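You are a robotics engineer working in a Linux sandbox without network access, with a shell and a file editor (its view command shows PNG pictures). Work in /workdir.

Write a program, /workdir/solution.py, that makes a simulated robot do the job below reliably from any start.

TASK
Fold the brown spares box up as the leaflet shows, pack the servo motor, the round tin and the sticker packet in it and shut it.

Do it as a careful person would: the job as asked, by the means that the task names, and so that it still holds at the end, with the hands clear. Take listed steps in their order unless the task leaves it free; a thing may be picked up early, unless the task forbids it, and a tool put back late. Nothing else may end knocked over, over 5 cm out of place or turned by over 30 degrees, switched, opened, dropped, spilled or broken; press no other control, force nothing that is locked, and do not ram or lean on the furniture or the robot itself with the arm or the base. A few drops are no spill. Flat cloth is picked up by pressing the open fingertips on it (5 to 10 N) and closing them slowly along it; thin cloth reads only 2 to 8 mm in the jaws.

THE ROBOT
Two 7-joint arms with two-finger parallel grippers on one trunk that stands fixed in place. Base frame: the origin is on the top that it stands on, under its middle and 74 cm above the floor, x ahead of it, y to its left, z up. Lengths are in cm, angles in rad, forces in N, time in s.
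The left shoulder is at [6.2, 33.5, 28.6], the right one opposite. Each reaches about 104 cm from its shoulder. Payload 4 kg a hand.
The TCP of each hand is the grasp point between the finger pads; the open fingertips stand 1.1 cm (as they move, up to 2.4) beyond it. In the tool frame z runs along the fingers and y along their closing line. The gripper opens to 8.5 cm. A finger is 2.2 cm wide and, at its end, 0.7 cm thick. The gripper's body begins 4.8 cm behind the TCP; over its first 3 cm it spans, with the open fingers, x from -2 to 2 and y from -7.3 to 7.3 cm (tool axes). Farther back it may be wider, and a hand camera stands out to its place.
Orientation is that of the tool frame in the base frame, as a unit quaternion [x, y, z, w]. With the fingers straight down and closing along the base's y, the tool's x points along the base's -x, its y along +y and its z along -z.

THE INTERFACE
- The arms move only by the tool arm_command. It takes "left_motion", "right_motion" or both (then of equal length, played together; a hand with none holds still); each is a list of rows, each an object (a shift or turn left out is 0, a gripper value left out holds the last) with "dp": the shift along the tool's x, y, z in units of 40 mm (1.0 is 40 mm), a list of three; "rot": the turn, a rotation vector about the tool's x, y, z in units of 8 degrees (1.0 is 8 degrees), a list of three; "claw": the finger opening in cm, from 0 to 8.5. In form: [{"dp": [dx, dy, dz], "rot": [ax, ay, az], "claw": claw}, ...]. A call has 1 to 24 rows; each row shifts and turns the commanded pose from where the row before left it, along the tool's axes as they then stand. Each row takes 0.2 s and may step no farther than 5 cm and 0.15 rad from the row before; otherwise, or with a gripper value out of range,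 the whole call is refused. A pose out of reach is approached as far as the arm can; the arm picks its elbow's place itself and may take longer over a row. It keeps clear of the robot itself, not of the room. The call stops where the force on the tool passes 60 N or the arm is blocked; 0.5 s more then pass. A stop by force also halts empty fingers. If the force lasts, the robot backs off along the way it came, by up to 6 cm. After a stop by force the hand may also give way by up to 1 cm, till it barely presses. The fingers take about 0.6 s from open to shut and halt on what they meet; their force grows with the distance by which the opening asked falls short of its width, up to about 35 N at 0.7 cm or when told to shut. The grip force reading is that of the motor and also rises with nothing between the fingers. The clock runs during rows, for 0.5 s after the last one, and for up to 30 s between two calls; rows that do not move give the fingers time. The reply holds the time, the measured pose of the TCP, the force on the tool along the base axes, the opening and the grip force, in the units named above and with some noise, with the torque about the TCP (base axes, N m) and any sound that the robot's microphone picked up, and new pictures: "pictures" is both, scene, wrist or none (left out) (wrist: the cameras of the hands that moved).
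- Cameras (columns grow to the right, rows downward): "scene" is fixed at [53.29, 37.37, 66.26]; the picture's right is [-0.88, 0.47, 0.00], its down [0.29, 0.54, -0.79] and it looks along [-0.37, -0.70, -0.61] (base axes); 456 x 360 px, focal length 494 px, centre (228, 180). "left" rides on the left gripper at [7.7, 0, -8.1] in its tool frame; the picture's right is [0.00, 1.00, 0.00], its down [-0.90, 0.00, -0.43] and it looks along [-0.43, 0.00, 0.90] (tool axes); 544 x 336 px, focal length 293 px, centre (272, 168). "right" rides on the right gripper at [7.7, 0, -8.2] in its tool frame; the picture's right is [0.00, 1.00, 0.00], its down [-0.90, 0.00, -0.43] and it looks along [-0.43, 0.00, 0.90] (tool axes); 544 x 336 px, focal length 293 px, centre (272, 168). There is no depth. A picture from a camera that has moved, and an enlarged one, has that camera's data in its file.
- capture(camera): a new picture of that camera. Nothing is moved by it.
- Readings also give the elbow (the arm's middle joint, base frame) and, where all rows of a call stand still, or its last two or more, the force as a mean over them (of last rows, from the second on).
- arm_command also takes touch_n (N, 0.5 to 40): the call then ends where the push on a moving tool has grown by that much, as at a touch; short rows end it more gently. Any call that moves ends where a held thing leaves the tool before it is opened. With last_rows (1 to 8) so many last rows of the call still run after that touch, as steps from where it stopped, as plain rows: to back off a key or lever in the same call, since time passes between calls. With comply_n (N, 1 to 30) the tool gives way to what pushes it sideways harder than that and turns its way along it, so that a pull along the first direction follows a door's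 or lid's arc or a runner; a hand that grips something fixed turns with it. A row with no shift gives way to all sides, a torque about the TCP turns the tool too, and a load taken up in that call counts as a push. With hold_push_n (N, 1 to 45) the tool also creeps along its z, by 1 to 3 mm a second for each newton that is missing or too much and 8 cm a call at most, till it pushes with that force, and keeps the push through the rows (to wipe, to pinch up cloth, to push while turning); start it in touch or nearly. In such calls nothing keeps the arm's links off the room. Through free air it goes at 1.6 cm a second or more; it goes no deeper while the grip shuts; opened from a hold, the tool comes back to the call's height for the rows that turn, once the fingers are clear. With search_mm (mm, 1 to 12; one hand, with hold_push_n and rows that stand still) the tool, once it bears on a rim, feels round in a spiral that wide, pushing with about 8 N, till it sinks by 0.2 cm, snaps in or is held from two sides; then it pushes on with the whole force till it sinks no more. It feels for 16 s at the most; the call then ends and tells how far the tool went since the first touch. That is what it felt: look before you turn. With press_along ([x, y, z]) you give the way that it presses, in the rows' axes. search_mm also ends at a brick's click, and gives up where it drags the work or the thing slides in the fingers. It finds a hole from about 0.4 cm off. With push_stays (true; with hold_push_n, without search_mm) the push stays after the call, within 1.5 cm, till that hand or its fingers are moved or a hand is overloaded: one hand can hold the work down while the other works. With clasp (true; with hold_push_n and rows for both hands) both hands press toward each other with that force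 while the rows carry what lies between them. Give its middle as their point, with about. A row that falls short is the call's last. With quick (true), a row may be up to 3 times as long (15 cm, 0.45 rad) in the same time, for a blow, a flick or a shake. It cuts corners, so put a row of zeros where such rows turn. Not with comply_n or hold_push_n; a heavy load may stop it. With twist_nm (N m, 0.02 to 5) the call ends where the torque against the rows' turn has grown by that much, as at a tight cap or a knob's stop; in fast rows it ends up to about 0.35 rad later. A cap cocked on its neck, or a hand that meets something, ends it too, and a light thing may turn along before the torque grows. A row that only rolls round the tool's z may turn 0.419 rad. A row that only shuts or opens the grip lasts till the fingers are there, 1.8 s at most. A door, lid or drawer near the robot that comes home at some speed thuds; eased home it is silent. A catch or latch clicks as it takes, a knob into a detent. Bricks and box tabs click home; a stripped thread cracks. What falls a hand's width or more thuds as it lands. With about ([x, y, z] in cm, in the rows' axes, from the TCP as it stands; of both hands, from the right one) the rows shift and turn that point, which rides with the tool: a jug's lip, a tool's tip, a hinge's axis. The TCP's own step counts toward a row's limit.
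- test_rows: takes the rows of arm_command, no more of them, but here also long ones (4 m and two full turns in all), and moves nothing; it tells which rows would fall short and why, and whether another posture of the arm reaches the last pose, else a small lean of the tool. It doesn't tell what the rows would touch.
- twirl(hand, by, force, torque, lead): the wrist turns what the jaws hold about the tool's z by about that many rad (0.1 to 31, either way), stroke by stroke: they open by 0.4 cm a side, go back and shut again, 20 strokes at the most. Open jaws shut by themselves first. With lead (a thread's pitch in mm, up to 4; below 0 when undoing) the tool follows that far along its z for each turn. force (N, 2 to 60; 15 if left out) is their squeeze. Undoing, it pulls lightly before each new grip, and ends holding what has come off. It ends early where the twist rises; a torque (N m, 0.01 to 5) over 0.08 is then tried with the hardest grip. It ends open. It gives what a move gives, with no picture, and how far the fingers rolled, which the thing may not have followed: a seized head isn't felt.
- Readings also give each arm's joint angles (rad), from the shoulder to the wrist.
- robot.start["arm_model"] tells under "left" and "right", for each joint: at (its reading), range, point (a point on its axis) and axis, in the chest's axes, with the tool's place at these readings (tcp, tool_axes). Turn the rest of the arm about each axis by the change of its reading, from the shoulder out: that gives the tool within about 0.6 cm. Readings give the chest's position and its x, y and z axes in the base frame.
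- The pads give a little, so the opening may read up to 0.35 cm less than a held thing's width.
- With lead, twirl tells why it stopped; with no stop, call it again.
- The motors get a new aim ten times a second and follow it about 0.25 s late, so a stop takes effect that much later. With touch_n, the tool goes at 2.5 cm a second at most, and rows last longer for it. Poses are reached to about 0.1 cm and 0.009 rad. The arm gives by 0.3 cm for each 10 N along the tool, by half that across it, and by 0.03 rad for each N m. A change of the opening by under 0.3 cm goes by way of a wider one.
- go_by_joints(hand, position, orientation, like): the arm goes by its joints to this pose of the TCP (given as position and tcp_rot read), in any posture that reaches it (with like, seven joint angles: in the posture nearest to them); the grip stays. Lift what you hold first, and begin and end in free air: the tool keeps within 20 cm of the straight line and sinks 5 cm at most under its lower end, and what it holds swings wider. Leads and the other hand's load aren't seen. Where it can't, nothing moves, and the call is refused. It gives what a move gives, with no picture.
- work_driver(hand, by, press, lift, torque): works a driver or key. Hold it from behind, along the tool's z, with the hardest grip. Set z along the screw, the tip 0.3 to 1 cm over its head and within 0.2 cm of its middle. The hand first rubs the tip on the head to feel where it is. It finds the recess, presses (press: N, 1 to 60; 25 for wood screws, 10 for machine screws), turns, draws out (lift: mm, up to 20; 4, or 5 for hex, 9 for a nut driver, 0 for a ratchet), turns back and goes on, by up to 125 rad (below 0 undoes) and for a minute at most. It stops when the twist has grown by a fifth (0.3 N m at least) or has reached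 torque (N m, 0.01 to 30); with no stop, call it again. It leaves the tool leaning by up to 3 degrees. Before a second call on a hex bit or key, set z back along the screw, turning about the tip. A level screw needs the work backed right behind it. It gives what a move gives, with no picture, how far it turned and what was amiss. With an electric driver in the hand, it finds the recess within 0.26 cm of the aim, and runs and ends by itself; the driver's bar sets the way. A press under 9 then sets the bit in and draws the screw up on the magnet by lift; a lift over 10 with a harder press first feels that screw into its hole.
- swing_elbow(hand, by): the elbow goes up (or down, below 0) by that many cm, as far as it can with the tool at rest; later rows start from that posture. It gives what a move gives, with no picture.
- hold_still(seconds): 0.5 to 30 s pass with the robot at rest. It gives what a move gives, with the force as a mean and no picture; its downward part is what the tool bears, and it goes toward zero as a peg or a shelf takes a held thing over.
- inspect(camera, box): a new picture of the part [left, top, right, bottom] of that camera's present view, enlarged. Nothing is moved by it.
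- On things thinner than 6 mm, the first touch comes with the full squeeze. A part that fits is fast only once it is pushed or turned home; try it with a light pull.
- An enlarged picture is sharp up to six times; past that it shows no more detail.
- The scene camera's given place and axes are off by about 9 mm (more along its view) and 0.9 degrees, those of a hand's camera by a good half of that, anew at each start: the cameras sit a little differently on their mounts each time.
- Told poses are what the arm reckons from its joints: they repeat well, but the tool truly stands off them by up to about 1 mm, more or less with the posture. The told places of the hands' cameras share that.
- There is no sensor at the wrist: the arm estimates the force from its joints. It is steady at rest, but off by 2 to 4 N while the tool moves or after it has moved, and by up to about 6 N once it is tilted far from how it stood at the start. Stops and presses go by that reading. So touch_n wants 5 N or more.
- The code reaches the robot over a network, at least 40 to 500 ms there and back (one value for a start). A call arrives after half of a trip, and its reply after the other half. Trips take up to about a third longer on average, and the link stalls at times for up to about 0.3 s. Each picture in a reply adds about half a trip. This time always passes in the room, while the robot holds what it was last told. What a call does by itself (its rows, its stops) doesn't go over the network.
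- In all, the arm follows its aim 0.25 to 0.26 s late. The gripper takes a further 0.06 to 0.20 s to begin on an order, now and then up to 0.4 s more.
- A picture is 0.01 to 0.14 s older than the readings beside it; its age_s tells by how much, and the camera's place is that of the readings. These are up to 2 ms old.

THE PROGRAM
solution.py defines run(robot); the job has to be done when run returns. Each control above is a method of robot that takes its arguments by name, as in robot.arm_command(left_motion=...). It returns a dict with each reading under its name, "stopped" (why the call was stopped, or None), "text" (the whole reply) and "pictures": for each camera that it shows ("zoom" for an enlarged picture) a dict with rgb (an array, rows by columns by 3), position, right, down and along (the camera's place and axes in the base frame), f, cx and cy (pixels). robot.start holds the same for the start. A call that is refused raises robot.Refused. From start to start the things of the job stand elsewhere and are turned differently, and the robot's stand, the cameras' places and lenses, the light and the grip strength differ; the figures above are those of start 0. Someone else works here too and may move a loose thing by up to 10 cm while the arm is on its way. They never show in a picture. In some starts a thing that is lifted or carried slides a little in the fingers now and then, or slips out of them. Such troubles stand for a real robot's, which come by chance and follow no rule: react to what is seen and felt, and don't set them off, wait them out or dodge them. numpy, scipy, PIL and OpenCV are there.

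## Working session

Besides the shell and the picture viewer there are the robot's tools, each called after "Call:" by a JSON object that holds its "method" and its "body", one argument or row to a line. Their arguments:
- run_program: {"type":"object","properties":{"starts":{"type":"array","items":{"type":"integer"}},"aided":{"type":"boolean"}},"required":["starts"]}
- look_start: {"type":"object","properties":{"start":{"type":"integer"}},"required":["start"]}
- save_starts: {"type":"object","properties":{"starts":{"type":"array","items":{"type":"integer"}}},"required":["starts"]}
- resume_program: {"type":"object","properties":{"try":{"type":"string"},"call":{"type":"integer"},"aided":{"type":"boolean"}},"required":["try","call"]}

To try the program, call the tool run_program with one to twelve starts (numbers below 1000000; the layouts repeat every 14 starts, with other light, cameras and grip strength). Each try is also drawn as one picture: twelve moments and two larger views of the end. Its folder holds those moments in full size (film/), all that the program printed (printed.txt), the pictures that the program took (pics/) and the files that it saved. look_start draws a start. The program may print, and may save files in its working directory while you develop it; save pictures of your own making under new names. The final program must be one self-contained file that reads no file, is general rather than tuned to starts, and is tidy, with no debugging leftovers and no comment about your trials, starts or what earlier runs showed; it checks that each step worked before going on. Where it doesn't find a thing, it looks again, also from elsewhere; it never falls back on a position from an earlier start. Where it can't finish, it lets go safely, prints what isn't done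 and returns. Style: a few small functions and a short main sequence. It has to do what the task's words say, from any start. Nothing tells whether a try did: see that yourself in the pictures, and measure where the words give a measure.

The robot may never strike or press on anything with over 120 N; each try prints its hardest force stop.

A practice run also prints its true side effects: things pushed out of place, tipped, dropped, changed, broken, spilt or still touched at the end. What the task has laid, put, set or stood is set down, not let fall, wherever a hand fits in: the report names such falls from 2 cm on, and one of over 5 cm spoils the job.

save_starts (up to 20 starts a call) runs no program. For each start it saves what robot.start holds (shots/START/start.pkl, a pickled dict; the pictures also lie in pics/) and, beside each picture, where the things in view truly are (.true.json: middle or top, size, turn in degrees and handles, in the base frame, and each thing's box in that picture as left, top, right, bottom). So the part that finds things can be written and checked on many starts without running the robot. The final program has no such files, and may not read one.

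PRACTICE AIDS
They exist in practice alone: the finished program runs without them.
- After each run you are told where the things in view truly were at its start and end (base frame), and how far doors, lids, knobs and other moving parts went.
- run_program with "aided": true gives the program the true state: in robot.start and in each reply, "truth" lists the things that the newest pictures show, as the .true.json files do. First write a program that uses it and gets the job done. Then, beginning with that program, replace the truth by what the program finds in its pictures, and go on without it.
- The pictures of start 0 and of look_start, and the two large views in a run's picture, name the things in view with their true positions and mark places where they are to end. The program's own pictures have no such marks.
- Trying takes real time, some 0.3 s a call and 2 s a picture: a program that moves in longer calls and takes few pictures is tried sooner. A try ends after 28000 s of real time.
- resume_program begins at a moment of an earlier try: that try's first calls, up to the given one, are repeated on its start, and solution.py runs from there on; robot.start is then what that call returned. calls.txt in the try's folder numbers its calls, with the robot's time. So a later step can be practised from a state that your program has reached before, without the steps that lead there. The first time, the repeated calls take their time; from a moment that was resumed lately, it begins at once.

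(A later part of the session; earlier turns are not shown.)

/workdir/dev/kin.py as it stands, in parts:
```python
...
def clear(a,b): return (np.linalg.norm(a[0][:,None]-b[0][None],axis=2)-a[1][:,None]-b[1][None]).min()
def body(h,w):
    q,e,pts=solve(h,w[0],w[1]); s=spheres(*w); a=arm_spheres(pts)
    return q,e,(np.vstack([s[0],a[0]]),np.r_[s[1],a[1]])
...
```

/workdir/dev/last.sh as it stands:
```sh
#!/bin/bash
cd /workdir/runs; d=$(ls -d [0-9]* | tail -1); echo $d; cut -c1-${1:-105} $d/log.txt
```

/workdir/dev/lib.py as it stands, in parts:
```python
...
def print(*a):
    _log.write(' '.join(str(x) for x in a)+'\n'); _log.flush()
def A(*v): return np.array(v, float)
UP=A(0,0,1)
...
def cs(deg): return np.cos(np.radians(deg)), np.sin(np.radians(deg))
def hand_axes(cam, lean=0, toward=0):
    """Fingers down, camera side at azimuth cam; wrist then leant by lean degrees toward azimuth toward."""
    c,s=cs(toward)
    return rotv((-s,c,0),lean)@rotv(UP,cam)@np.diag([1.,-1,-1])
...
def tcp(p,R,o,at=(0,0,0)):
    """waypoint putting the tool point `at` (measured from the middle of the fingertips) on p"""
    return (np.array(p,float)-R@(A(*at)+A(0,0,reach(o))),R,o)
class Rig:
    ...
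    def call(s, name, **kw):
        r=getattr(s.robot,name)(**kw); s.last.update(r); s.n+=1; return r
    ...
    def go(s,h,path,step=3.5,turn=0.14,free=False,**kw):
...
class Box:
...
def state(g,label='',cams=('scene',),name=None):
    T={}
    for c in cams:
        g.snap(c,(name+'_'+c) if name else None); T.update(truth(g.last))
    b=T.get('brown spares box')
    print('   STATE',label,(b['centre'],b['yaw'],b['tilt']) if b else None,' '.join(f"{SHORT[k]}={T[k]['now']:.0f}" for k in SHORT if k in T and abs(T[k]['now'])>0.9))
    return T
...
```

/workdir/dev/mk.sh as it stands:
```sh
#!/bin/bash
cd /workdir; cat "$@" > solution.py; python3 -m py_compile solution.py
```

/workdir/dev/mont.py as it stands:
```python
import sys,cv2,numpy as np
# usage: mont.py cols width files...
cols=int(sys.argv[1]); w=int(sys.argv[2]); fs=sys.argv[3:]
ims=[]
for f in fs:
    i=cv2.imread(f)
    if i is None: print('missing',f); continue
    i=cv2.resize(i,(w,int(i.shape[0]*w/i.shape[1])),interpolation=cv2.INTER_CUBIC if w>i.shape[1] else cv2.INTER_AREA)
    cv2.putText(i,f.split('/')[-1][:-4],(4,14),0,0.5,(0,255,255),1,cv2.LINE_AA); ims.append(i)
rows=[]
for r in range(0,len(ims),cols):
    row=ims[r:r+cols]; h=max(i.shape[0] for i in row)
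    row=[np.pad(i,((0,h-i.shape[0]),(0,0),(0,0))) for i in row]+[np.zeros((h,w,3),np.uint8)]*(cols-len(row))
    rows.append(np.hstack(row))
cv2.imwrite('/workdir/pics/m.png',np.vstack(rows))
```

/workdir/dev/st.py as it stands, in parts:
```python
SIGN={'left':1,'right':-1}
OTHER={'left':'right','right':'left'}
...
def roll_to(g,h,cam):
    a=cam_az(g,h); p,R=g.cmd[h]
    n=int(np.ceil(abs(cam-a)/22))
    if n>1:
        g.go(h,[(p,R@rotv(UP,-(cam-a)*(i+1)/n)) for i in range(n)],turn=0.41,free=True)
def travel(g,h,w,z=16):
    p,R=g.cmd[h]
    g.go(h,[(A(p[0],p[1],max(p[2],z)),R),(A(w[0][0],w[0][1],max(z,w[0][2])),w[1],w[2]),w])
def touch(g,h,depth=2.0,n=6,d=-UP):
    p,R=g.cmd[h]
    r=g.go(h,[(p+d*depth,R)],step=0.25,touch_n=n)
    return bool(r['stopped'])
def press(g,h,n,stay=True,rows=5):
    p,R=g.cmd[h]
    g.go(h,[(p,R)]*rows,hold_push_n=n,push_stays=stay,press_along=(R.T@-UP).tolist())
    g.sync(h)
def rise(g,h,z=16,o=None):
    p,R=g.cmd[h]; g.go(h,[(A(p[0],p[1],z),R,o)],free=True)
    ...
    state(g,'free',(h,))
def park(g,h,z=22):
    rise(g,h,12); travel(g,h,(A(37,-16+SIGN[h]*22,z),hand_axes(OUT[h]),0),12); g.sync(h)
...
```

View /workdir/pics/leaf.png

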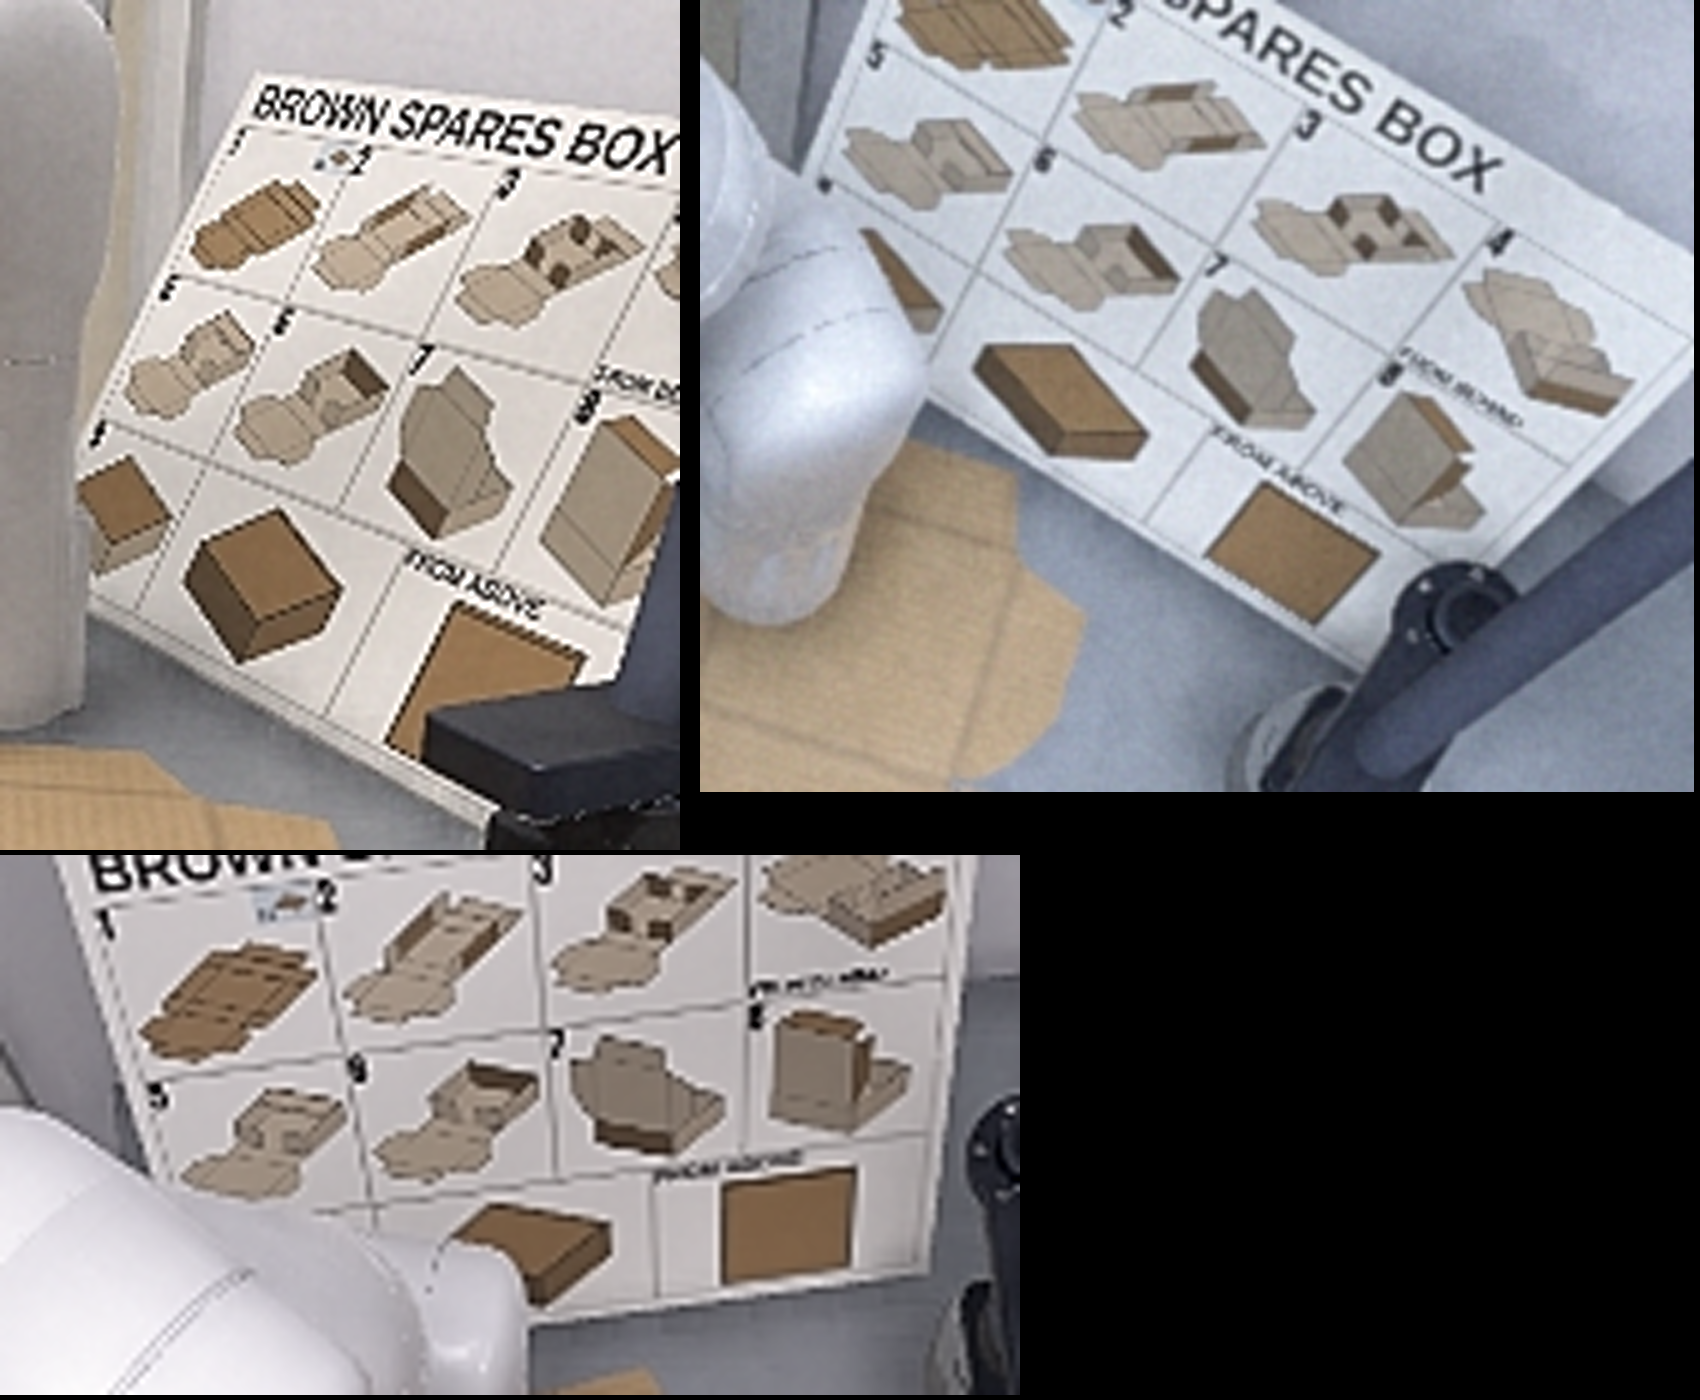

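```bash
cd /workdir; cat runs/010_start1/printed.txt | head -60; python3 -c "
import json,glob
f=glob.glob('shots/1/**/*.true.json',recursive=True); print(f)
for x in json.load(open(f[0]))['things'] if isinstance(json.load(open(f[0])),dict) else json.load(open(f[0])): print(x)
" | cut -c1-420
```

```text
['shots/1/pics/000_scene.true.json', 'shots/1/pics/000_right.true.json', 'shots/1/pics/000_left.true.json']
{'name': 'brown spares box', 'centre': [25.2, -27.7, 0.1], 'size': [16.2, 14.9, 0.2], 'yaw': 110.0, 'tilt': 0, 'foot_top_z': [0.0, 0.2], 'box': [214, 136, 284, 202]}
{'name': 'servo motor', 'centre': [40.3, -48.0, 1.0], 'size': [5.4, 4.2, 2.0], 'yaw': -19.0, 'tilt': 0, 'foot_top_z': [0.0, 2.0], 'box': [185, 221, 200, 239]}
{'name': 'brown spares box inside', 'top': [25.1, -27.7, 0.2], 'size': [13.6, 11.6], 'yaw': 110.0}
{'name': 'round tin', 'centre': [30.9, -51.2, 1.0], 'size': [4.3, 4.3, 2.0], 'yaw': -116.0, 'tilt': 0, 'foot_top_z': [0.0, 2.0], 'box': [170, 194, 184, 209]}
{'name': 'sticker packet', 'centre': [19.1, -51.6, 0.9], 'size': [5.5, 3.6, 1.8], 'yaw': -176.0, 'tilt': 0, 'foot_top_z': [0.0, 1.8], 'box': [162, 155, 177, 176]}
{'name': 'brown spares box right front ear', 'centre': [31.1, -14.2, 0.1], 'handles': [[33.4, -13.8, 0.1]], 'moves': 'turns', 'axis': [0.34, -0.94, 0.0], 'pivot': [28.4, -15.1, 0.1], 'now': -0.0, 'shut_open': [90.0, 0.0], 'box': [284, 165, 306, 189]}
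{'name': 'brown spares box inner wall', 'centre': [40.1, -22.3, 0.1], 'handles': [[41.9, -21.7, 0.1]], 'moves': 'turns', 'axis': [0.34, -0.94, 0.0], 'pivot': [37.7, -23.2, 0.1], 'now': -0.0, 'shut_open': [90.0, 0.0], 'box': [251, 191, 302, 232]}
{'name': 'brown spares box wall top', 'centre': [37.5, -23.3, 0.1], 'moves': 'turns', 'axis': [0.34, -0.94, 0.0], 'pivot': [37.2, -23.4, 0.1], 'now': -0.0, 'shut_open': [90.0, 0.0], 'box': [250, 190, 294, 218]}
{'name': 'brown spares box front wall', 'centre': [34.7, -24.3, 0.1], 'moves': 'turns', 'axis': [0.34, -0.94, 0.0], 'pivot': [32.2, -25.2, 0.1], 'now': -0.0, 'shut_open': [90.0, 0.0], 'box': [239, 175, 294, 217]}
{'name': 'brown spares box right side', 'centre': [21.6, -17.6, 0.1], 'moves': 'turns', 'axis': [0.94, 0.34, 0.0], 'pivot': [22.5, -20.1, 0.1], 'now': -0.0, 'shut_open': [90.0, 0.0], 'box': [258, 128, 297, 174]}
{'name': 'red t-shirt', 'centre': [22.5, 19.8, 2.6], 'corners': [[35.0, 23.1, 0.6], [21.8, 33.2, 2.9], [11.0, 16.3, 0.3], [23.8, 4.9, 0.8]], 'top_z': 8.0, 'own_corners': [[28.0, 22.1, 0.6], [25.4, 17.4, 0.2], [21.6, 23.1, 0.1], [22.6, 5.2, 0.7]], 'lies_open': 0.2, 'neck': [18.5, 16.0, 0.2], 'box': [349, 97, 429, 163]}
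{'name': 'brown spares box left front ear', 'centre': [38.4, -34.3, 0.1], 'handles': [[40.2, -32.6, 0.1]], 'moves': 'turns', 'axis': [0.34, -0.94, 0.0], 'pivot': [35.7, -35.4, 0.1], 'now': -0.0, 'shut_open': [90.0, 0.0], 'box': [225, 202, 249, 225]}
{'name': 'brown spares box left side', 'centre': [28.9, -37.8, 0.1], 'moves': 'turns', 'axis': [-0.94, -0.34, 0.0], 'pivot': [28.0, -35.3, 0.1], 'now': -0.0, 'shut_open': [90.0, 0.0], 'box': [199, 163, 239, 211]}
{'name': 'brown spares box right back ear', 'centre': [12.1, -21.0, 0.1], 'handles': [[10.2, -22.1, 0.1]], 'moves': 'turns', 'axis': [-0.34, 0.94, 0.0], 'pivot': [14.8, -20.0, 0.1], 'now': 0.0, 'shut_open': [90.0, 0.0], 'box': [249, 115, 271, 136]}
{'name': 'brown spares box left back ear', 'centre': [19.4, -41.2, 0.1], 'handles': [[17.0, -40.9, 0.1]], 'moves': 'turns', 'axis': [-0.34, 0.94, 0.0], 'pivot': [22.1, -40.3, 0.1], 'now': 0.0, 'shut_open': [90.0, 0.0], 'box': [193, 148, 213, 171]}
{'name': 'brown spares box back wall', 'centre': [15.7, -31.1, 0.1], 'moves': 'turns', 'axis': [-0.34, 0.94, 0.0], 'pivot': [18.2, -30.2, 0.1], 'now': -0.0, 'shut_open': [90.0, 0.0], 'box': [205, 122, 257, 162]}
```

```bash
cd /workdir; cat > dev/e9.py <<'E'
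def run(robot):
    g=Rig(robot); B=Box((35.2,-16.1),1)
    C=('scene','right')
    state(g,'',C)
    rise(g,'left',12); state(g,'',C)
    travel(g,'left',(A(37,6,22),hand_axes(90),0),12); state(g,'',C)
    h='right'; R=hand_axes(-90,20,-90)
    w=B.w(tcp((0,-4,1.3),R,0,(1.1,0,0)))
    rise(g,h,16); state(g,'',C)
    g.go(h,[(A(w[0][0],w[0][1],16),w[1],0)]); state(g,'',C)
    for z in (12,9,6,w[0][2]):
        g.go(h,[(A(w[0][0],w[0][1],z),w[1],0)]); state(g,'',C)
E
dev/mk.sh dev/lib.py dev/st.py dev/e9.py
```

```text
(no output)
```

Call:
{"method": "resume_program", "body": {
  "try": "010_start1",
  "call": 65,
  "aided": true
}}

```text
start 1: the program ran to its end; ended at 186 s after 26 calls; force stops 0; side effects: none; picture: runs/011_start1/film.png
truly, at the start (base frame, cm): brown spares box middle [25.2, -27.7, 0.1], turned 110.0 degrees; servo motor middle [40.3, -48.0, 1.0], turned -19.0 degrees; brown spares box inside top [25.1, -27.7, 0.2], turned 110.0 degrees; round tin middle [30.9, -51.2, 1.0], turned -116.0 degrees; sticker packet middle [19.1, -51.6, 0.9], turned -176.0 degrees; brown spares box right front ear middle [31.1, -14.2, 0.1], turned to -0.0 degrees (shut 90.0, open 0.0); brown spares box inner wall middle [40.1, -22.3, 0.1], turned to -0.0 degrees (shut 90.0, open 0.0); brown spares box wall top middle [37.5, -23.3, 0.1], turned to -0.0 degrees (shut 90.0, open 0.0); brown spares box front wall middle [34.7, -24.3, 0.1], turned to -0.0 degrees (shut 90.0, open 0.0); brown spares box right side middle [21.6, -17.6, 0.1], turned to -0.0 degrees (shut 90.0, open 0.0); red t-shirt middle [22.5, 19.8, 2.6], its own corners (two of the hem, then the upper outer ends) [[28.0, 22.1, 0.6], [25.4, 17.4, 0.2], [21.6,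 23.1, 0.1], [22.6, 5.2, 0.7]], the middle of its top edge [18.5, 16.0, 0.2], 20% lying open; brown spares box left front ear middle [38.4, -34.3, 0.1], turned to -0.0 degrees (shut 90.0, open 0.0); brown spares box left side middle [28.9, -37.8, 0.1], turned to -0.0 degrees (shut 90.0, open 0.0); brown spares box right back ear middle [12.1, -21.0, 0.1], turned to 0.0 degrees (shut 90.0, open 0.0); brown spares box left back ear middle [19.4, -41.2, 0.1], turned to 0.0 degrees (shut 90.0, open 0.0); brown spares box back wall middle [15.7, -31.1, 0.1], turned to -0.0 degrees (shut 90.0, open 0.0)
truly, at the end (base frame, cm): brown spares box middle [33.8, -15.0, 0.1], turned 90.0 degrees; servo motor middle [40.3, -48.0, 1.0], turned -19.0 degrees; brown spares box inside top [33.6, -15.0, 0.2], turned 90.0 degrees; round tin middle [30.9, -51.2, 1.0], turned -116.0 degrees; sticker packet middle [19.1, -51.6, 0.9], turned -176.0 degrees; brown spares box left side middle [33.8, -24.2, 2.5], turned to 66.2 degrees (shut 90.0, open 0.0); brown spares box left front ear middle [40.9, -21.5, 3.7], turned to 91.4 degrees (shut 90.0, open 0.0); brown spares box left back ear middle [27.2, -21.6, 3.6], turned to 102.9 degrees (shut 90.0, open 0.0); brown spares box front wall middle [43.9, -15.0, 0.1], turned to 0.0 degrees (shut 90.0, open 0.0); brown spares box wall top middle [46.8, -15.0, 0.1], turned to 0.0 degrees (shut 90.0, open 0.0); brown spares box back wall middle [23.6, -15.0, 0.1], turned to 0.0 degrees (shut 90.0, open 0.0); brown spares box right side middle [33.8, -6.5, 2.7], turned to 81.1 degrees (shut 90.0, open 0.0); brown spares box inner wall middle [49.6, -15.0, 0.1], turned to 0.0 degrees (shut 90.0, open 0.0); brown spares box right front ear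 middle [43.9, -6.5, 2.7], turned to -0.5 degrees (shut 90.0, open 0.0); brown spares box right back ear middle [23.7, -6.5, 2.7], turned to -0.5 degrees (shut 90.0, open 0.0); brown spares box lid middle [13.9, -15.0, 0.1], turned to -0.0 degrees (shut 90.0, open 0.0)
truly, parts that move: brown spares box right front ear turns from 90 (shut) to 0 (open) degrees: -0 at the start, -0.6 to -0 on the way, -0.5 at the end; brown spares box inner wall turns from 90 (shut) to 0 (open) degrees: -0 at the start, -0 to -0 on the way, 0 at the end; brown spares box wall top turns from 90 (shut) to 0 (open) degrees: -0 at the start, -0 to -0 on the way, 0 at the end; brown spares box front wall turns from 90 (shut) to 0 (open) degrees: -0 at the start, -0.2 to 0.1 on the way, 0 at the end; brown spares box right side turns from 90 (shut) to 0 (open) degrees: -0 at the start, -0 to 137.5 on the way, 81.1 at the end; brown spares box left front ear turns from 90 (shut) to 0 (open) degrees: -0 at the start, -0.7 to 166.3 on the way, 91.4 at the end; brown spares box left side turns from 90 (shut) to 0 (open) degrees: -0 at the start, -0 to 137.5 on the way, 66.2 at the end; brown spares box right back ear turns from 90 (shut) to 0 (open) degrees: 0 at the start, -0.6 to 0.3 on the way, -0.5 at the end
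```

```bash
cd /workdir; dev/last.sh 100
```

```text
011_start1
   STATE  ([33.8, -15.1, 0.1], 90.0, 0) S+=81 S-=66 FE-=91 BE-=103
[3] t=175 L [ 35.15 -12.29  11.19] err [-0.08  0.08 -0.81] 0.3d F [-1.1 -0.8 -1.1] o 0.0 q [ 1.3  0.
   STATE  ([33.8, -15.0, 0.1], 90.0, 0) S+=81 S-=66 FE-=91 BE-=103
[6] t=177 L [37.04  5.98 22.02] err [ 0.04 -0.02  0.02] 0.3d F [-1.  -0.2  0.3] o 0.0 q [ 1.5  0.5  
   STATE  ([33.8, -15.0, 0.1], 90.0, 0) S+=81 S-=66 FE-=91 BE-=103
[9] t=179 R [ 25.62 -21.04  15.99] err [ 0.02  0.   -0.01] 0.0d F [ 0.5  0.2 -0.3] o 0.0 q [ 0.8  0.
   STATE  ([33.8, -15.0, 0.1], 90.0, 0) S+=81 S-=66 FE-=91 BE-=103
[12] t=181 R [ 35.28 -19.86  15.96] err [ 0.01  0.01 -0.04] 0.4d F [ 1.3 -0.2 -0.8] o 0.0 q [ 0.2  0
   STATE  ([33.8, -15.0, 0.1], 90.0, 0) S+=81 S-=66 FE-=91 BE-=103
[15] t=182 R [ 35.28 -19.96  11.9 ] err [ 0.01 -0.09 -0.1 ] 0.2d F [1.4 0.1 0. ] o 0.0 q [ 0.2  0.3 
   STATE  ([33.8, -15.0, 0.1], 90.0, 0) S+=81 S-=66 FE-=91 BE-=103
[18] t=183 R [ 35.3  -19.94   8.94] err [ 0.03 -0.07 -0.06] 0.2d F [ 2.1  0.3 -0.4] o 0.0 q [ 0.1  0
   STATE  ([33.8, -15.0, 0.1], 90.0, 0) S+=81 S-=66 FE-=91 BE-=103
[21] t=185 R [ 35.24 -20.01   5.9 ] err [-0.03 -0.14 -0.1 ] 0.2d F [1.8 0.3 0.1] o 0.0 q [ 0.   0.5 
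   STATE  ([33.8, -15.0, 0.1], 90.0, 0) S+=81 S-=66 FE-=91 BE-=103
[24] t=186 R [ 35.32 -19.95   3.84] err [ 0.05 -0.08 -0.05] 0.2d F [0.4 1.6 0.9] o 0.0 q [-0.   0.6 
   STATE  ([33.8, -15.0, 0.1], 90.0, 0) S+=81 S-=66 FE-=91 BE-=103
```

```bash
cd /workdir; python3 dev/mont.py 4 400 runs/010_start1/film/07_139s.png runs/010_start1/film/09_179s.png runs/010_start1/film/10_230s.png runs/011_start1/film/$(ls runs/011_start1/film | tail -1)
```

```text
(no output)
```

View /workdir/pics/m.png

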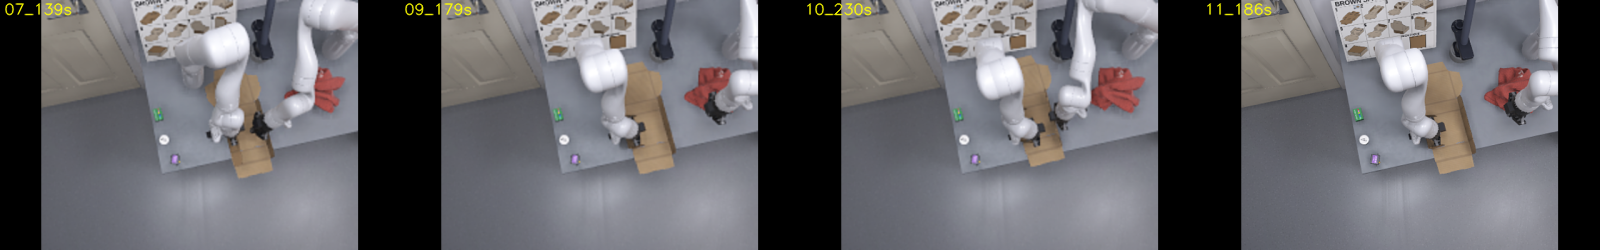

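```bash
cd /workdir; cat >> dev/st.py <<'E'
def ear_path(h,B,e,r=4.2,o=6.5):
    s=SIGN[h]; path=[]
    def at(a,b,o):
        p=A(e*(7.21+a),s*b,4.4)
        lean=np.interp(B.p(p)[0],[23,32],[15,0]) if h=='right' else 0
        return B.w((p,hand_axes(0,lean,0),o))
    for t in (-20,10,35,60,80,100,120,135,148):
        c,sn=cs(t); path.append(at(1.1+(r if t>60 else r-0.8)*c,8.5-r*sn+o/2+np.interp(t,[60,110],[0.7,0]),o))
    return path,[at(-2.5,b,o) for b,o in((9.1,5),(8.7,3.5),(8.3,2),(8.0,0.9))]
def fold_ear(g,h,B,e,wait=1,dbg=False):
    path,pinch=ear_path(h,B,e)
    travel(g,h,path[0],z=10)
    if dbg:
        for w in path[1:]+pinch:
            g.go(h,[w],step=1.0); state(g,'',(h,))
    else: g.go(h,path[1:]+pinch,step=1.2)
    g.call('hold_still',seconds=wait)
    state(g,'held',(h,))
    g.go(h,pinch[-2::-1]+path[:3:-1],step=2); rise(g,h,10)
    state(g,'free',(h,))
E
cat > dev/e9.py <<'E'
def run(robot):
    g=Rig(robot); B=Box((35.25,-16.15),0.7)
    rise(g,'right',14); roll_to(g,'right',0)
    fold_ear(g,'right',B,1,1,True)
    g.verbose=False
    fold_ear(g,'right',B,-1,1)
    state(g,'',('scene','left'),'b')
E
dev/mk.sh dev/lib.py dev/st.py dev/e9.py
```

```text
(no output)
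```

Call:
{"method": "resume_program", "body": {
  "try": "010_start1",
  "call": 50,
  "aided": true
}}

```text
start 1: the program ran to its end; ended at 181 s after 41 calls; force stops 0; side effects: spares is still touched; picture: runs/012_start1/film.png
truly, at the start (base frame, cm): brown spares box middle [25.2, -27.7, 0.1], turned 110.0 degrees; servo motor middle [40.3, -48.0, 1.0], turned -19.0 degrees; brown spares box inside top [25.1, -27.7, 0.2], turned 110.0 degrees; round tin middle [30.9, -51.2, 1.0], turned -116.0 degrees; sticker packet middle [19.1, -51.6, 0.9], turned -176.0 degrees; brown spares box right front ear middle [31.1, -14.2, 0.1], turned to -0.0 degrees (shut 90.0, open 0.0); brown spares box inner wall middle [40.1, -22.3, 0.1], turned to -0.0 degrees (shut 90.0, open 0.0); brown spares box wall top middle [37.5, -23.3, 0.1], turned to -0.0 degrees (shut 90.0, open 0.0); brown spares box front wall middle [34.7, -24.3, 0.1], turned to -0.0 degrees (shut 90.0, open 0.0); brown spares box right side middle [21.6, -17.6, 0.1], turned to -0.0 degrees (shut 90.0, open 0.0); red t-shirt middle [22.5, 19.8, 2.6], its own corners (two of the hem, then the upper outer ends) [[28.0, 22.1, 0.6], [25.4, 17.4, 0.2], [21.6, 23.1, 0.1], [22.6, 5.2, 0.7]], the middle of its top edge [18.5, 16.0, 0.2], 20% lying open; brown spares box left front ear middle [38.4, -34.3, 0.1], turned to -0.0 degrees (shut 90.0, open 0.0); brown spares box left side middle [28.9, -37.8, 0.1], turned to -0.0 degrees (shut 90.0, open 0.0); brown spares box right back ear middle [12.1, -21.0, 0.1], turned to 0.0 degrees (shut 90.0, open 0.0); brown spares box left back ear middle [19.4, -41.2, 0.1], turned to 0.0 degrees (shut 90.0, open 0.0); brown spares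 box back wall middle [15.7, -31.1, 0.1], turned to -0.0 degrees (shut 90.0, open 0.0)
truly, at the end (base frame, cm): brown spares box middle [36.0, -15.6, 0.1], turned 92.0 degrees; servo motor middle [40.3, -48.0, 1.0], turned -19.0 degrees; brown spares box inside top [35.9, -15.6, 0.2], turned 92.0 degrees; round tin middle [30.9, -51.2, 1.0], turned -116.0 degrees; sticker packet middle [19.1, -51.6, 0.9], turned -176.0 degrees; brown spares box right side middle [35.7, -7.1, 2.7], turned to 81.2 degrees (shut 90.0, open 0.0); brown spares box left back ear middle [26.2, -24.3, 2.7], turned to 1.4 degrees (shut 90.0, open 0.0); brown spares box back wall middle [25.9, -15.9, 0.1], turned to 0.1 degrees (shut 90.0, open 0.0); brown spares box right back ear middle [25.7, -7.4, 2.7], turned to -0.5 degrees (shut 90.0, open 0.0); brown spares box front wall middle [46.1, -15.3, 0.1], turned to 0.4 degrees (shut 90.0, open 0.0); brown spares box left side middle [36.2, -24.1, 2.7], turned to 82.9 degrees (shut 90.0, open 0.0); brown spares box right front ear middle [45.9, -6.8, 2.7], turned to -0.6 degrees (shut 90.0, open 0.0); brown spares box wall top middle [49.0, -15.3, 0.1], turned to -0.0 degrees (shut 90.0, open 0.0); brown spares box left lid wing middle [16.0, -26.0, 0.1], turned to 0.1 degrees (shut 90.0, open 0.0); brown spares box left front ear middle [46.4, -23.8, 2.7], turned to -0.4 degrees (shut 90.0, open 0.0); brown spares box lid middle [16.1, -16.2, 0.1], turned to -0.1 degrees (shut 90.0, open 0.0)
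truly, parts that move: brown spares box right front ear turns from 90 (shut) to 0 (open) degrees: -0 at the start, -0.6 to -0 on the way, -0.6 at the end; brown spares box inner wall turns from 90 (shut) to 0 (open) degrees: -0 at the start, -0 to -0 on the way, -0 at the end; brown spares box wall top turns from 90 (shut) to 0 (open) degrees: -0 at the start, -0.1 to -0 on the way, -0 at the end; brown spares box front wall turns from 90 (shut) to 0 (open) degrees: -0 at the start, -10.5 to 0.5 on the way, 0.4 at the end; brown spares box right side turns from 90 (shut) to 0 (open) degrees: -0 at the start, -0 to 137.5 on the way, 81.2 at the end; brown spares box left front ear turns from 90 (shut) to 0 (open) degrees: -0 at the start, -4.7 to 17.8 on the way, -0.4 at the end; brown spares box left side turns from 90 (shut) to 0 (open) degrees: -0 at the start, -0 to 139.6 on the way, 82.9 at the end; brown spares box right back ear turns from 90 (shut) to 0 (open) degrees: 0 at the start, -0.6 to 0.3 on the way, -0.5 at the end
```

```bash
cd /workdir; dev/last.sh 92
```

```text
012_start1
[1] t=142 R [ 35.32 -28.36  13.98] err [ 0.01  0.06 -0.02] 0.2d F [ 0.6  1.1 -1.2] o 0.0 q [
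[2] t=144 R [ 35.36 -28.38  13.98] err [ 0.04 -0.02  0.  ] 0.2d F [-0.3  0.  -0.8] o 0.0 q [
[3] t=146 R [ 46.86 -29.87   4.34] err [-0.06  0.02 -0.06] 0.4d F [ 1.2  0.9 -0.6] o 6.53 q 
[4] t=147 R [ 46.96 -27.69   4.32] err [-0.09  0.04 -0.08] 0.2d F [ 1.4 -1.3 -0.7] o 6.53 q 
   STATE  ([35.3, -16.2, 0.1], 91.0, 0) S+=82 S-=95 FE-=15
[6] t=149 R [ 46.55 -26.26   4.32] err [ 0.08 -0.21 -0.08] 0.4d F [ 3.9 -4.3 -0.7] o 6.53 q 
   STATE  ([35.3, -16.2, 0.2], 91.0, 1) S+=82 S-=112 FE-=18 FW=-6
[8] t=150 R [ 45.56 -25.     4.48] err [ 0.19 -0.16  0.08] 0.5d F [ 6.4 -4.2  1.6] o 6.56 q 
   STATE  ([35.3, -16.2, 0.3], 91.0, 1) S+=81 S-=125 FE-=18 BE-=-2 FW=-10 BW=2
[10] t=151 R [ 44.36 -24.2    4.37] err [-0.03 -0.13 -0.03] 0.4d F [ 2.4 -1.3  1.7] o 6.59 q
   STATE  ([35.3, -16.1, 0.1], 91.0, 0) S+=81 S-=138 BE-=-1
[12] t=152 R [ 42.93 -23.84   4.44] err [ 0.01 -0.03  0.04] 0.4d F [ 4.2 -0.4  1.9] o 6.66 q
   STATE  ([35.3, -16.1, 0.1], 91.0, 0) S+=81 S-=139 FE-=-1 BE-=-3
[14] t=154 R [ 41.46 -24.24   4.39] err [-0.1  -0.05 -0.01] 0.3d F [ 2.9 -0.8  1.3] o 6.59 q
   STATE  ([35.3, -16.2, 0.1], 91.0, 0) S+=81 S-=139 FE-=-3 BE-=-3
[16] t=155 R [ 40.67 -24.92   4.37] err [-0.03 -0.06 -0.03] 0.3d F [ 2.8 -1.4  2.2] o 6.53 q
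   STATE  ([35.3, -16.2, 0.1], 91.0, 0) S+=81 S-=139 FE-=-2 BE-=-3
[18] t=156 R [ 40.01 -25.63   4.36] err [-0.1  -0.01 -0.04] 0.3d F [1.6 0.4 0.9] o 6.53 q [-
   STATE  ([35.3, -16.2, 0.1], 91.0, 0) S+=81 S-=135 BE-=-1
[20] t=158 R [ 40.   -25.24   4.37] err [-0.07 -0.05 -0.03] 0.4d F [ 0.7 -1.9  0.6] o 4.99 q
   STATE  ([35.3, -16.2, 0.1], 91.0, 0) S+=81 S-=135 BE-=-1
[22] t=159 R [ 40.04 -24.79   4.32] err [-0.03  0.   -0.08] 0.3d F [ 1.8 -2.1  0.7] o 3.49 q
   STATE  ([35.3, -16.2, 0.1], 91.0, 0) S+=81 S-=134 BE-=-1
[24] t=161 R [ 40.02 -24.38   4.37] err [-0.04  0.01 -0.03] 0.3d F [ 0.9 -0.4  1. ] o 1.95 q
   STATE  ([35.3, -16.2, 0.1], 91.0, 0) S+=81 S-=130 BE-=-1
[26] t=162 R [ 39.97 -24.06   4.32] err [-0.09  0.03 -0.08] 0.3d F [ 0.1 -1.3  1.1] o 0.96 q
   STATE  ([35.3, -16.2, 0.1], 91.0, 0) S+=81 S-=128 BE-=-1
   STATE held ([35.3, -16.2, 0.1], 91.0, 0) S+=81 S-=128 BE-=-1
[30] t=167 R [ 44.23 -24.08   4.43] err [-0.16 -0.01  0.03] 0.4d F [-1.6  0.1  1. ] o 6.66 q
[31] t=168 R [ 44.33 -24.05   9.97] err [-0.06  0.02 -0.03] 0.2d F [ 1.6  0.7 -0.4] o 6.56 q
   STATE free ([35.3, -16.2, 0.1], 91.0, 0) S+=81 S-=83
   STATE held ([36.0, -15.6, 0.1], 92.0, 0) S+=81 S-=118 BE-=2
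   STATE free ([36.0, -15.6, 0.1], 92.0, 0) S+=81 S-=83 BE-=1
   STATE  ([36.0, -15.6, 0.1], 92.0, 0) S+=81 S-=83 BE-=1
```

```bash
cd /workdir; python3 - <<'E'
import re
s=open('dev/st.py').read()
s=s[:s.index('def ear_path')]
a=s.index('def fold_ear'); b=s.index('def park')
s=s[:a]+s[b:]
s+='''
def ear_path(B,e,s,cam,end=160):
    m=A(-0.766,-0.643); t=A(0.643,-0.766); R=hand_axes(cam); path=[]
    for a,r,o in ((-19,5.3,8.5),(0,5.3,7),(16,5.3,5.5),(33,5.3,4),(50,5.3,4),(70,3.9,4),(90,4.4,4),(108,4.6,4),(125,4.6,4),(140,4.6,4),(150,4.6,4),(end,4.6,4)):
        c,sn=cs(a); corner=A(0,8.2)+r*A(c,-sn)+0.1*A(sn,c)
        p=corner+(-1.1*t if a<=50 else 1.1*t)+m*(o/2+(0.7 if a>140 else 0))
        path.append(B.w(tcp((e*(7.21+p[0]),s*p[1],0.7),R,o)))
    return path
def fold_ear(g,h,B,e,s,cam,wait=6,dbg=False):
    path=ear_path(B,e,s,cam)
    travel(g,h,path[0],z=10)
    if dbg:
        for w in path[1:]:
            g.go(h,[w],step=1.0); state(g,'',(h,))
    else: g.go(h,path[1:],step=1.2)
    g.call('hold_still',seconds=wait)
    state(g,'held',(h,))
    g.go(h,path[-2:4:-1],step=2); rise(g,h,10)
    state(g,'free',(h,))
def holdw(B,u,v,cam,lean,toward):
    R=hand_axes(cam,lean,toward)
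    return B.w(tcp((u,v,0.2),R,0,(np.sign(-R[2,0].round(2))*1.1,np.sign(-R[2,1].round(2))*0.7,0)))
def hold(g,h,B,u,v,cam,lean,toward,n=16):
    p,R,o=holdw(B,u,v,cam,lean,toward)
    travel(g,h,(p+UP*1.1,R,o)); touch(g,h); press(g,h,n)
'''
open('dev/st.py','w').write(s)
E
cat > /tmp/c.py <<'E'
import sys; sys.path.insert(0,'/workdir/dev')
import os; os.chdir('/tmp')
from kin import *
exec(open('/workdir/dev/st.py').read())
def worst(h,path,other,label):
    oh=OTHER[h]; q,e,ob=body(oh,other); out=[]
    for w in path:
        q2,e2,b=body(h,w); out.append((clear(b,ob),e2,abs(q2[6]),abs(q2[5])))
    out=np.array(out); print(label,'holder',q.round(1),f'e={e:.2f}','clear',out[:,0].round(1),'e',out[:,1].max().round(2),'j7',out[:,2].max().round(1))
B=Box((35,-16),0)
if __name__=='__main__':
  for hw in ((5.5,0,0,25,0),(5.5,-1,-20,25,-20)):
    H=holdw(B,*hw); print(hw)
    for s,cam in ((1,50),(1,-130),(-1,-50),(-1,-230)):
        worst('left',ear_path(B,-1,s,cam)[::2]+ear_path(B,-1,s,cam)[-1:],H,f'BE{s} {cam}')
  for hw in ((-10.5,0,-180,20,160),(-10.5,0,90,20,130)):
    H=holdw(B,*hw); print(hw)
    for s,cam in ((-1,50),(-1,-130),(1,-50),(1,130)):
        worst('right',ear_path(B,1,s,cam)[::2]+ear_path(B,1,s,cam)[-1:],H,f'FE{s} {cam}')
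E
python3 /tmp/c.py
```

```text
(5.5, 0, 0, 25, 0)
BE1 50 holder [ 0.3  0.9  0.   1.6 -0.2  1.1 -0.2] e=0.00 clear [7.5 8.2 7.  4.4 2.7 1.  0.8] e 0.0 j7 2.0
BE1 -130 holder [ 0.3  0.9  0.   1.6 -0.2  1.1 -0.2] e=0.00 clear [7.5 8.2 7.  5.2 2.7 1.  0.8] e 0.0 j7 1.2
BE-1 -50 holder [ 0.3  0.9  0.   1.6 -0.2  1.1 -0.2] e=0.00 clear [2.  1.7 3.3 4.4 2.7 1.  0.8] e 0.0 j7 0.4
BE-1 -230 holder [ 0.3  0.9  0.   1.6 -0.2  1.1 -0.2] e=0.00 clear [2.  1.7 3.3 5.2 2.7 1.  0.8] e 0.0 j7 2.7
(5.5, -1, -20, 25, -20)
BE1 50 holder [ 0.2  0.8  0.   1.7 -0.3  1.  -0.4] e=0.00 clear [8.3 8.5 7.1 5.  2.6 1.1 1.1] e 0.0 j7 2.0
BE1 -130 holder [ 0.2  0.8  0.   1.7 -0.3  1.  -0.4] e=0.00 clear [8.3 8.5 7.1 5.  2.6 1.1 1.1] e 0.0 j7 1.2
BE-1 -50 holder [ 0.2  0.8  0.   1.7 -0.3  1.  -0.4] e=0.00 clear [3.1 3.1 4.7 3.9 2.4 1.1 0.7] e 0.0 j7 0.4
BE-1 -230 holder [ 0.2  0.8  0.   1.7 -0.3  1.  -0.4] e=0.00 clear [3.1 3.1 4.7 5.4 2.9 1.1 0.7] e 0.0 j7 2.7
(-10.5, 0, -180, 20, 160)
FE-1 50 holder [ 1.4  0.8 -0.   1.8  0.7  0.5  1.2] e=0.00 clear [10.2 10.   9.7  8.6  6.1  4.3  4.1] e 0.0 j7 0.6
FE-1 -130 holder [ 1.4  0.8 -0.   1.8  0.7  0.5  1.2] e=0.00 clear [10.2  9.9  9.6  7.7  5.9  4.3  4.1] e 0.0 j7 2.6
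FE1 -50 holder [ 1.4  0.8 -0.   1.8  0.7  0.5  1.2] e=0.00 clear [7.1 7.8 8.3 8.8 6.2 4.3 3.9] e 0.0 j7 1.5
FE1 130 holder [ 1.4  0.8 -0.   1.8  0.7  0.5  1.2] e=0.00 clear [7.  7.7 8.3 7.2 5.2 4.3 3.9] e 0.0 j7 1.8
(-10.5, 0, 90, 20, 130)
FE-1 50 holder [ 1.2  0.7 -0.1  1.9  0.9  0.2  2.6] e=0.00 clear [9.1 9.5 8.1 6.  3.3 1.6 1.5] e 0.0 j7 0.6
FE-1 -130 holder [ 1.2  0.7 -0.1  1.9  0.9  0.2  2.6] e=0.00 clear [9.1 9.5 8.1 6.  3.3 1.6 1.5] e 0.0 j7 2.6
FE1 -50 holder [ 1.2  0.7 -0.1  1.9  0.9  0.2  2.6] e=0.00 clear [8.  9.  8.  6.4 3.7 1.6 1.1] e 0.0 j7 1.5
FE1 130 holder [ 1.2  0.7 -0.1  1.9  0.9  0.2  2.6] e=0.00 clear [8.  9.  8.  6.4 3.7 1.6 1.1] e 0.0 j7 1.8
```

```bash
cd /workdir; cat > dev/e9.py <<'E'
def run(robot):
    g=Rig(robot); B=Box((35.25,-16.15),0.7); g.verbose=False
    park(g,'left')
    rise(g,'right',16); roll_to(g,'right',0)
    hold(g,'right',B,7,0,0,28,0)
    roll_to(g,'left',-130)
    g.verbose=True
    fold_ear(g,'left',B,-1,1,-130,6,True)
    g.verbose=False
    fold_ear(g,'left',B,-1,-1,-50,3)
    rise(g,'left',16); park(g,'right')
    roll_to(g,'left',-180)
    hold(g,'left',B,-10.5,0,-180,20,160)
    roll_to(g,'right',50)
    fold_ear(g,'right',B,1,-1,50,6)
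    fold_ear(g,'right',B,1,1,-50,12)
    rise(g,'right',22)
    state(g,'',('scene','right'),'b')
E
dev/mk.sh dev/lib.py dev/st.py dev/e9.py
```

```text
(no output)
```

Call:
{"method": "resume_program", "body": {
  "try": "010_start1",
  "call": 50,
  "aided": true
}}

```text
start 1: the program ran to its end; ended at 261 s after 68 calls; force stops 0; side effects: spares back is still touched; picture: runs/013_start1/film.png
truly, at the start (base frame, cm): brown spares box middle [25.2, -27.7, 0.1], turned 110.0 degrees; servo motor middle [40.3, -48.0, 1.0], turned -19.0 degrees; brown spares box inside top [25.1, -27.7, 0.2], turned 110.0 degrees; round tin middle [30.9, -51.2, 1.0], turned -116.0 degrees; sticker packet middle [19.1, -51.6, 0.9], turned -176.0 degrees; brown spares box right front ear middle [31.1, -14.2, 0.1], turned to -0.0 degrees (shut 90.0, open 0.0); brown spares box inner wall middle [40.1, -22.3, 0.1], turned to -0.0 degrees (shut 90.0, open 0.0); brown spares box wall top middle [37.5, -23.3, 0.1], turned to -0.0 degrees (shut 90.0, open 0.0); brown spares box front wall middle [34.7, -24.3, 0.1], turned to -0.0 degrees (shut 90.0, open 0.0); brown spares box right side middle [21.6, -17.6, 0.1], turned to -0.0 degrees (shut 90.0, open 0.0); red t-shirt middle [22.5, 19.8, 2.6], its own corners (two of the hem, then the upper outer ends) [[28.0, 22.1, 0.6], [25.4, 17.4, 0.2], [21.6, 23.1, 0.1], [22.6, 5.2, 0.7]], the middle of its top edge [18.5, 16.0, 0.2], 20% lying open; brown spares box left front ear middle [38.4, -34.3, 0.1], turned to -0.0 degrees (shut 90.0, open 0.0); brown spares box left side middle [28.9, -37.8, 0.1], turned to -0.0 degrees (shut 90.0, open 0.0); brown spares box right back ear middle [12.1, -21.0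, 0.1], turned to 0.0 degrees (shut 90.0, open 0.0); brown spares box left back ear middle [19.4, -41.2, 0.1], turned to 0.0 degrees (shut 90.0, open 0.0); brown spares box back wall middle [15.7, -31.1, 0.1], turned to -0.0 degrees (shut 90.0, open 0.0)
truly, at the end (base frame, cm): brown spares box middle [35.4, -16.2, 0.1], turned 91.0 degrees; servo motor middle [40.3, -48.0, 1.0], turned -19.0 degrees; brown spares box inside top [35.3, -16.2, 0.2], turned 91.0 degrees; round tin middle [30.9, -51.2, 1.0], turned -116.0 degrees; sticker packet middle [19.1, -51.6, 0.9], turned -176.0 degrees; brown spares box back wall middle [25.3, -16.3, 0.1], turned to -0.0 degrees (shut 90.0, open 0.0); brown spares box left back ear middle [28.3, -22.2, 3.3], turned to 91.8 degrees (shut 90.0, open 0.0); brown spares box right back ear middle [28.3, -10.4, 3.3], turned to 94.0 degrees (shut 90.0, open 0.0); brown spares box lid middle [15.5, -16.4, 0.1], turned to 0.2 degrees (shut 90.0, open 0.0); brown spares box left side middle [35.5, -24.9, 2.7], turned to 78.0 degrees (shut 90.0, open 0.0); brown spares box right side middle [35.3, -7.5, 2.7], turned to 77.2 degrees (shut 90.0, open 0.0); brown spares box left lid wing middle [15.3, -26.2, 0.1], turned to 0.1 degrees (shut 90.0, open 0.0); brown spares box right lid wing middle [15.1, -6.6, 0.1], turned to 0.1 degrees (shut 90.0, open 0.0); brown spares box left front ear middle [42.4, -21.9, 3.3], turned to 94.5 degrees (shut 90.0, open 0.0); brown spares box right front ear middle [42.2, -10.3, 3.3], turned to 96.8 degrees (shut 90.0, open 0.0); brown spares box lid flap middle [6.2, -16.5, 0.1], turned to -0.0 degrees (shut 90.0, open 0.0)
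truly, parts that move: brown spares box right front ear turns from 90 (shut) to 0 (open) degrees: -0 at the start, -0.6 to 161.6 on the way, 96.8 at the end; brown spares box inner wall turns from 90 (shut) to 0 (open) degrees: -0 at the start, -0 to -0 on the way, -0 at the end; brown spares box wall top turns from 90 (shut) to 0 (open) degrees: -0 at the start, -0 to -0 on the way, -0 at the end; brown spares box front wall turns from 90 (shut) to 0 (open) degrees: -0 at the start, -0 to 0.1 on the way, 0.1 at the end; brown spares box right side turns from 90 (shut) to 0 (open) degrees: -0 at the start, -0 to 89.2 on the way, 77.2 at the end; brown spares box left front ear turns from 90 (shut) to 0 (open) degrees: -0 at the start, -0.7 to 160.3 on the way, 94.5 at the end; brown spares box left side turns from 90 (shut) to 0 (open) degrees: -0 at the start, -0 to 81.8 on the way, 78 at the end; brown spares box right back ear turns from 90 (shut) to 0 (open) degrees: 0 at the start, -0.6 to 159.2 on the way, 94 at the end
```

```bash
cd /workdir; dev/last.sh 100
```

```text
013_start1
[9] t=160 L [26.7  -8.03  1.69] err [-0.23  0.09 -0.11] 0.5d F [ 0.8 -0.1 -0.2] o 8.51 q [ 0.4  1.3 
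[10] t=161 L [25.92 -9.27  2.37] err [-0.12  0.1   0.05] 0.5d F [-0.9  1.3 -1. ] o 7.04 q [ 0.5  1.2
   STATE  ([35.3, -16.2, 0.1], 91.0, 0) S+=81 S-=82 BE+=4
[12] t=163 L [ 25.45 -10.22   2.72] err [-0.21  0.14  0.04] 0.3d F [ 0.3  0.5 -1.1] o 5.5 q [ 0.5  1
   STATE  ([35.3, -16.1, 0.1], 90.0, 0) S+=84 S-=82 BE+=17
[14] t=164 L [ 25.56 -11.16   2.87] err [-0.16  0.15 -0.06] 0.3d F [ 0.1 -0.4 -0.5] o 4.03 q [ 0.5  
   STATE  ([35.3, -16.1, 0.1], 90.0, 0) S+=89 S-=82 BE+=30
[16] t=166 L [ 26.55 -12.37   2.9 ] err [-0.2   0.12 -0.03] 0.5d F [ 0.8  0.3 -0.1] o 4.03 q [ 0.5  
   STATE  ([35.3, -16.1, 0.1], 90.0, 0) S+=89 S-=82 BE+=46
[18] t=167 L [ 27.21 -13.66   2.92] err [-0.2   0.14 -0.01] 0.5d F [ 0.   1.7 -0.2] o 4.03 q [ 0.5  
   STATE  ([35.3, -16.1, 0.1], 91.0, 0) S+=89 S-=82 BE+=64
[20] t=168 L [ 28.59 -14.44   2.91] err [-0.15  0.12 -0.02] 0.5d F [-1.1 -0.5  0.1] o 4.03 q [ 0.5  
   STATE  ([35.3, -16.1, 0.1], 91.0, 0) S+=89 S-=82 BE+=86
[22] t=170 L [ 30.03 -14.41   2.9 ] err [-0.14  0.14 -0.03] 0.5d F [-1.3 -0.6 -0.6] o 4.03 q [ 0.5  
   STATE  ([35.3, -16.1, 0.1], 91.0, 0) S+=88 S-=82 BE+=105
[24] t=171 L [ 31.26 -13.81   2.87] err [-0.13  0.14 -0.06] 0.4d F [-1.1  0.7 -0.1] o 4.03 q [ 0.5  
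   STATE  ([35.3, -16.1, 0.1], 91.0, 0) S+=85 S-=82 BE+=123
[26] t=172 L [ 32.19 -13.02   2.88] err [-0.1   0.13 -0.05] 0.3d F [-1.  0. -1.] o 4.03 q [ 0.5  1.3
   STATE  ([35.3, -16.1, 0.1], 91.0, 0) S+=83 S-=82 BE+=140
[28] t=173 L [ 33.08 -12.82   2.84] err [-0.22  0.12 -0.09] 0.4d F [-1.4 -0.2 -0.7] o 4.03 q [ 0.5  
   STATE  ([35.3, -16.1, 0.1], 90.0, 0) S+=80 S-=82 BE+=149
[30] t=174 L [ 33.51 -12.16   2.9 ] err [-0.13  0.06 -0.03] 0.3d F [-0.4 -1.   0.7] o 4.03 q [ 0.4  
   STATE  ([35.3, -16.1, 0.1], 90.0, 0) S+=77 S-=82 BE+=159
   STATE held ([35.4, -16.1, 0.1], 90.0, 0) S+=77 S-=82 BE+=159
[34] t=183 L [ 27.26 -13.67   2.9 ] err [-0.15  0.13 -0.03] 0.3d F [-0.1 -0.1  0. ] o 4.03 q [ 0.5  
[35] t=184 L [ 27.27 -13.68  10.  ] err [-0.14  0.12  0.  ] 0.3d F [-0.4 -0.6 -1.1] o 4.03 q [ 0.5  
   STATE free ([35.4, -16.1, 0.1], 90.0, 0) S+=77 S-=82 BE+=94
   STATE held ([35.4, -16.1, 0.1], 90.0, 0) S+=77 S-=78 BE+=94 BE-=160
   STATE free ([35.4, -16.1, 0.1], 91.0, 0) S+=77 S-=78 BE+=94 BE-=92
   STATE held ([35.4, -16.2, 0.1], 91.0, 0) S+=77 S-=78 FE-=160 BE+=94 BE-=92
   STATE free ([35.4, -16.2, 0.1], 91.0, 0) S+=77 S-=78 FE-=95 BE+=94 BE-=92
   STATE held ([35.4, -16.2, 0.1], 91.0, 0) S+=77 S-=78 FE+=162 FE-=95 BE+=94 BE-=92
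   STATE free ([35.4, -16.2, 0.1], 91.0, 0) S+=77 S-=78 FE+=97 FE-=95 BE+=94 BE-=92
   STATE  ([35.4, -16.2, 0.1], 91.0, 0) S+=77 S-=78 FE+=97 FE-=94 BE+=94 BE-=92
```

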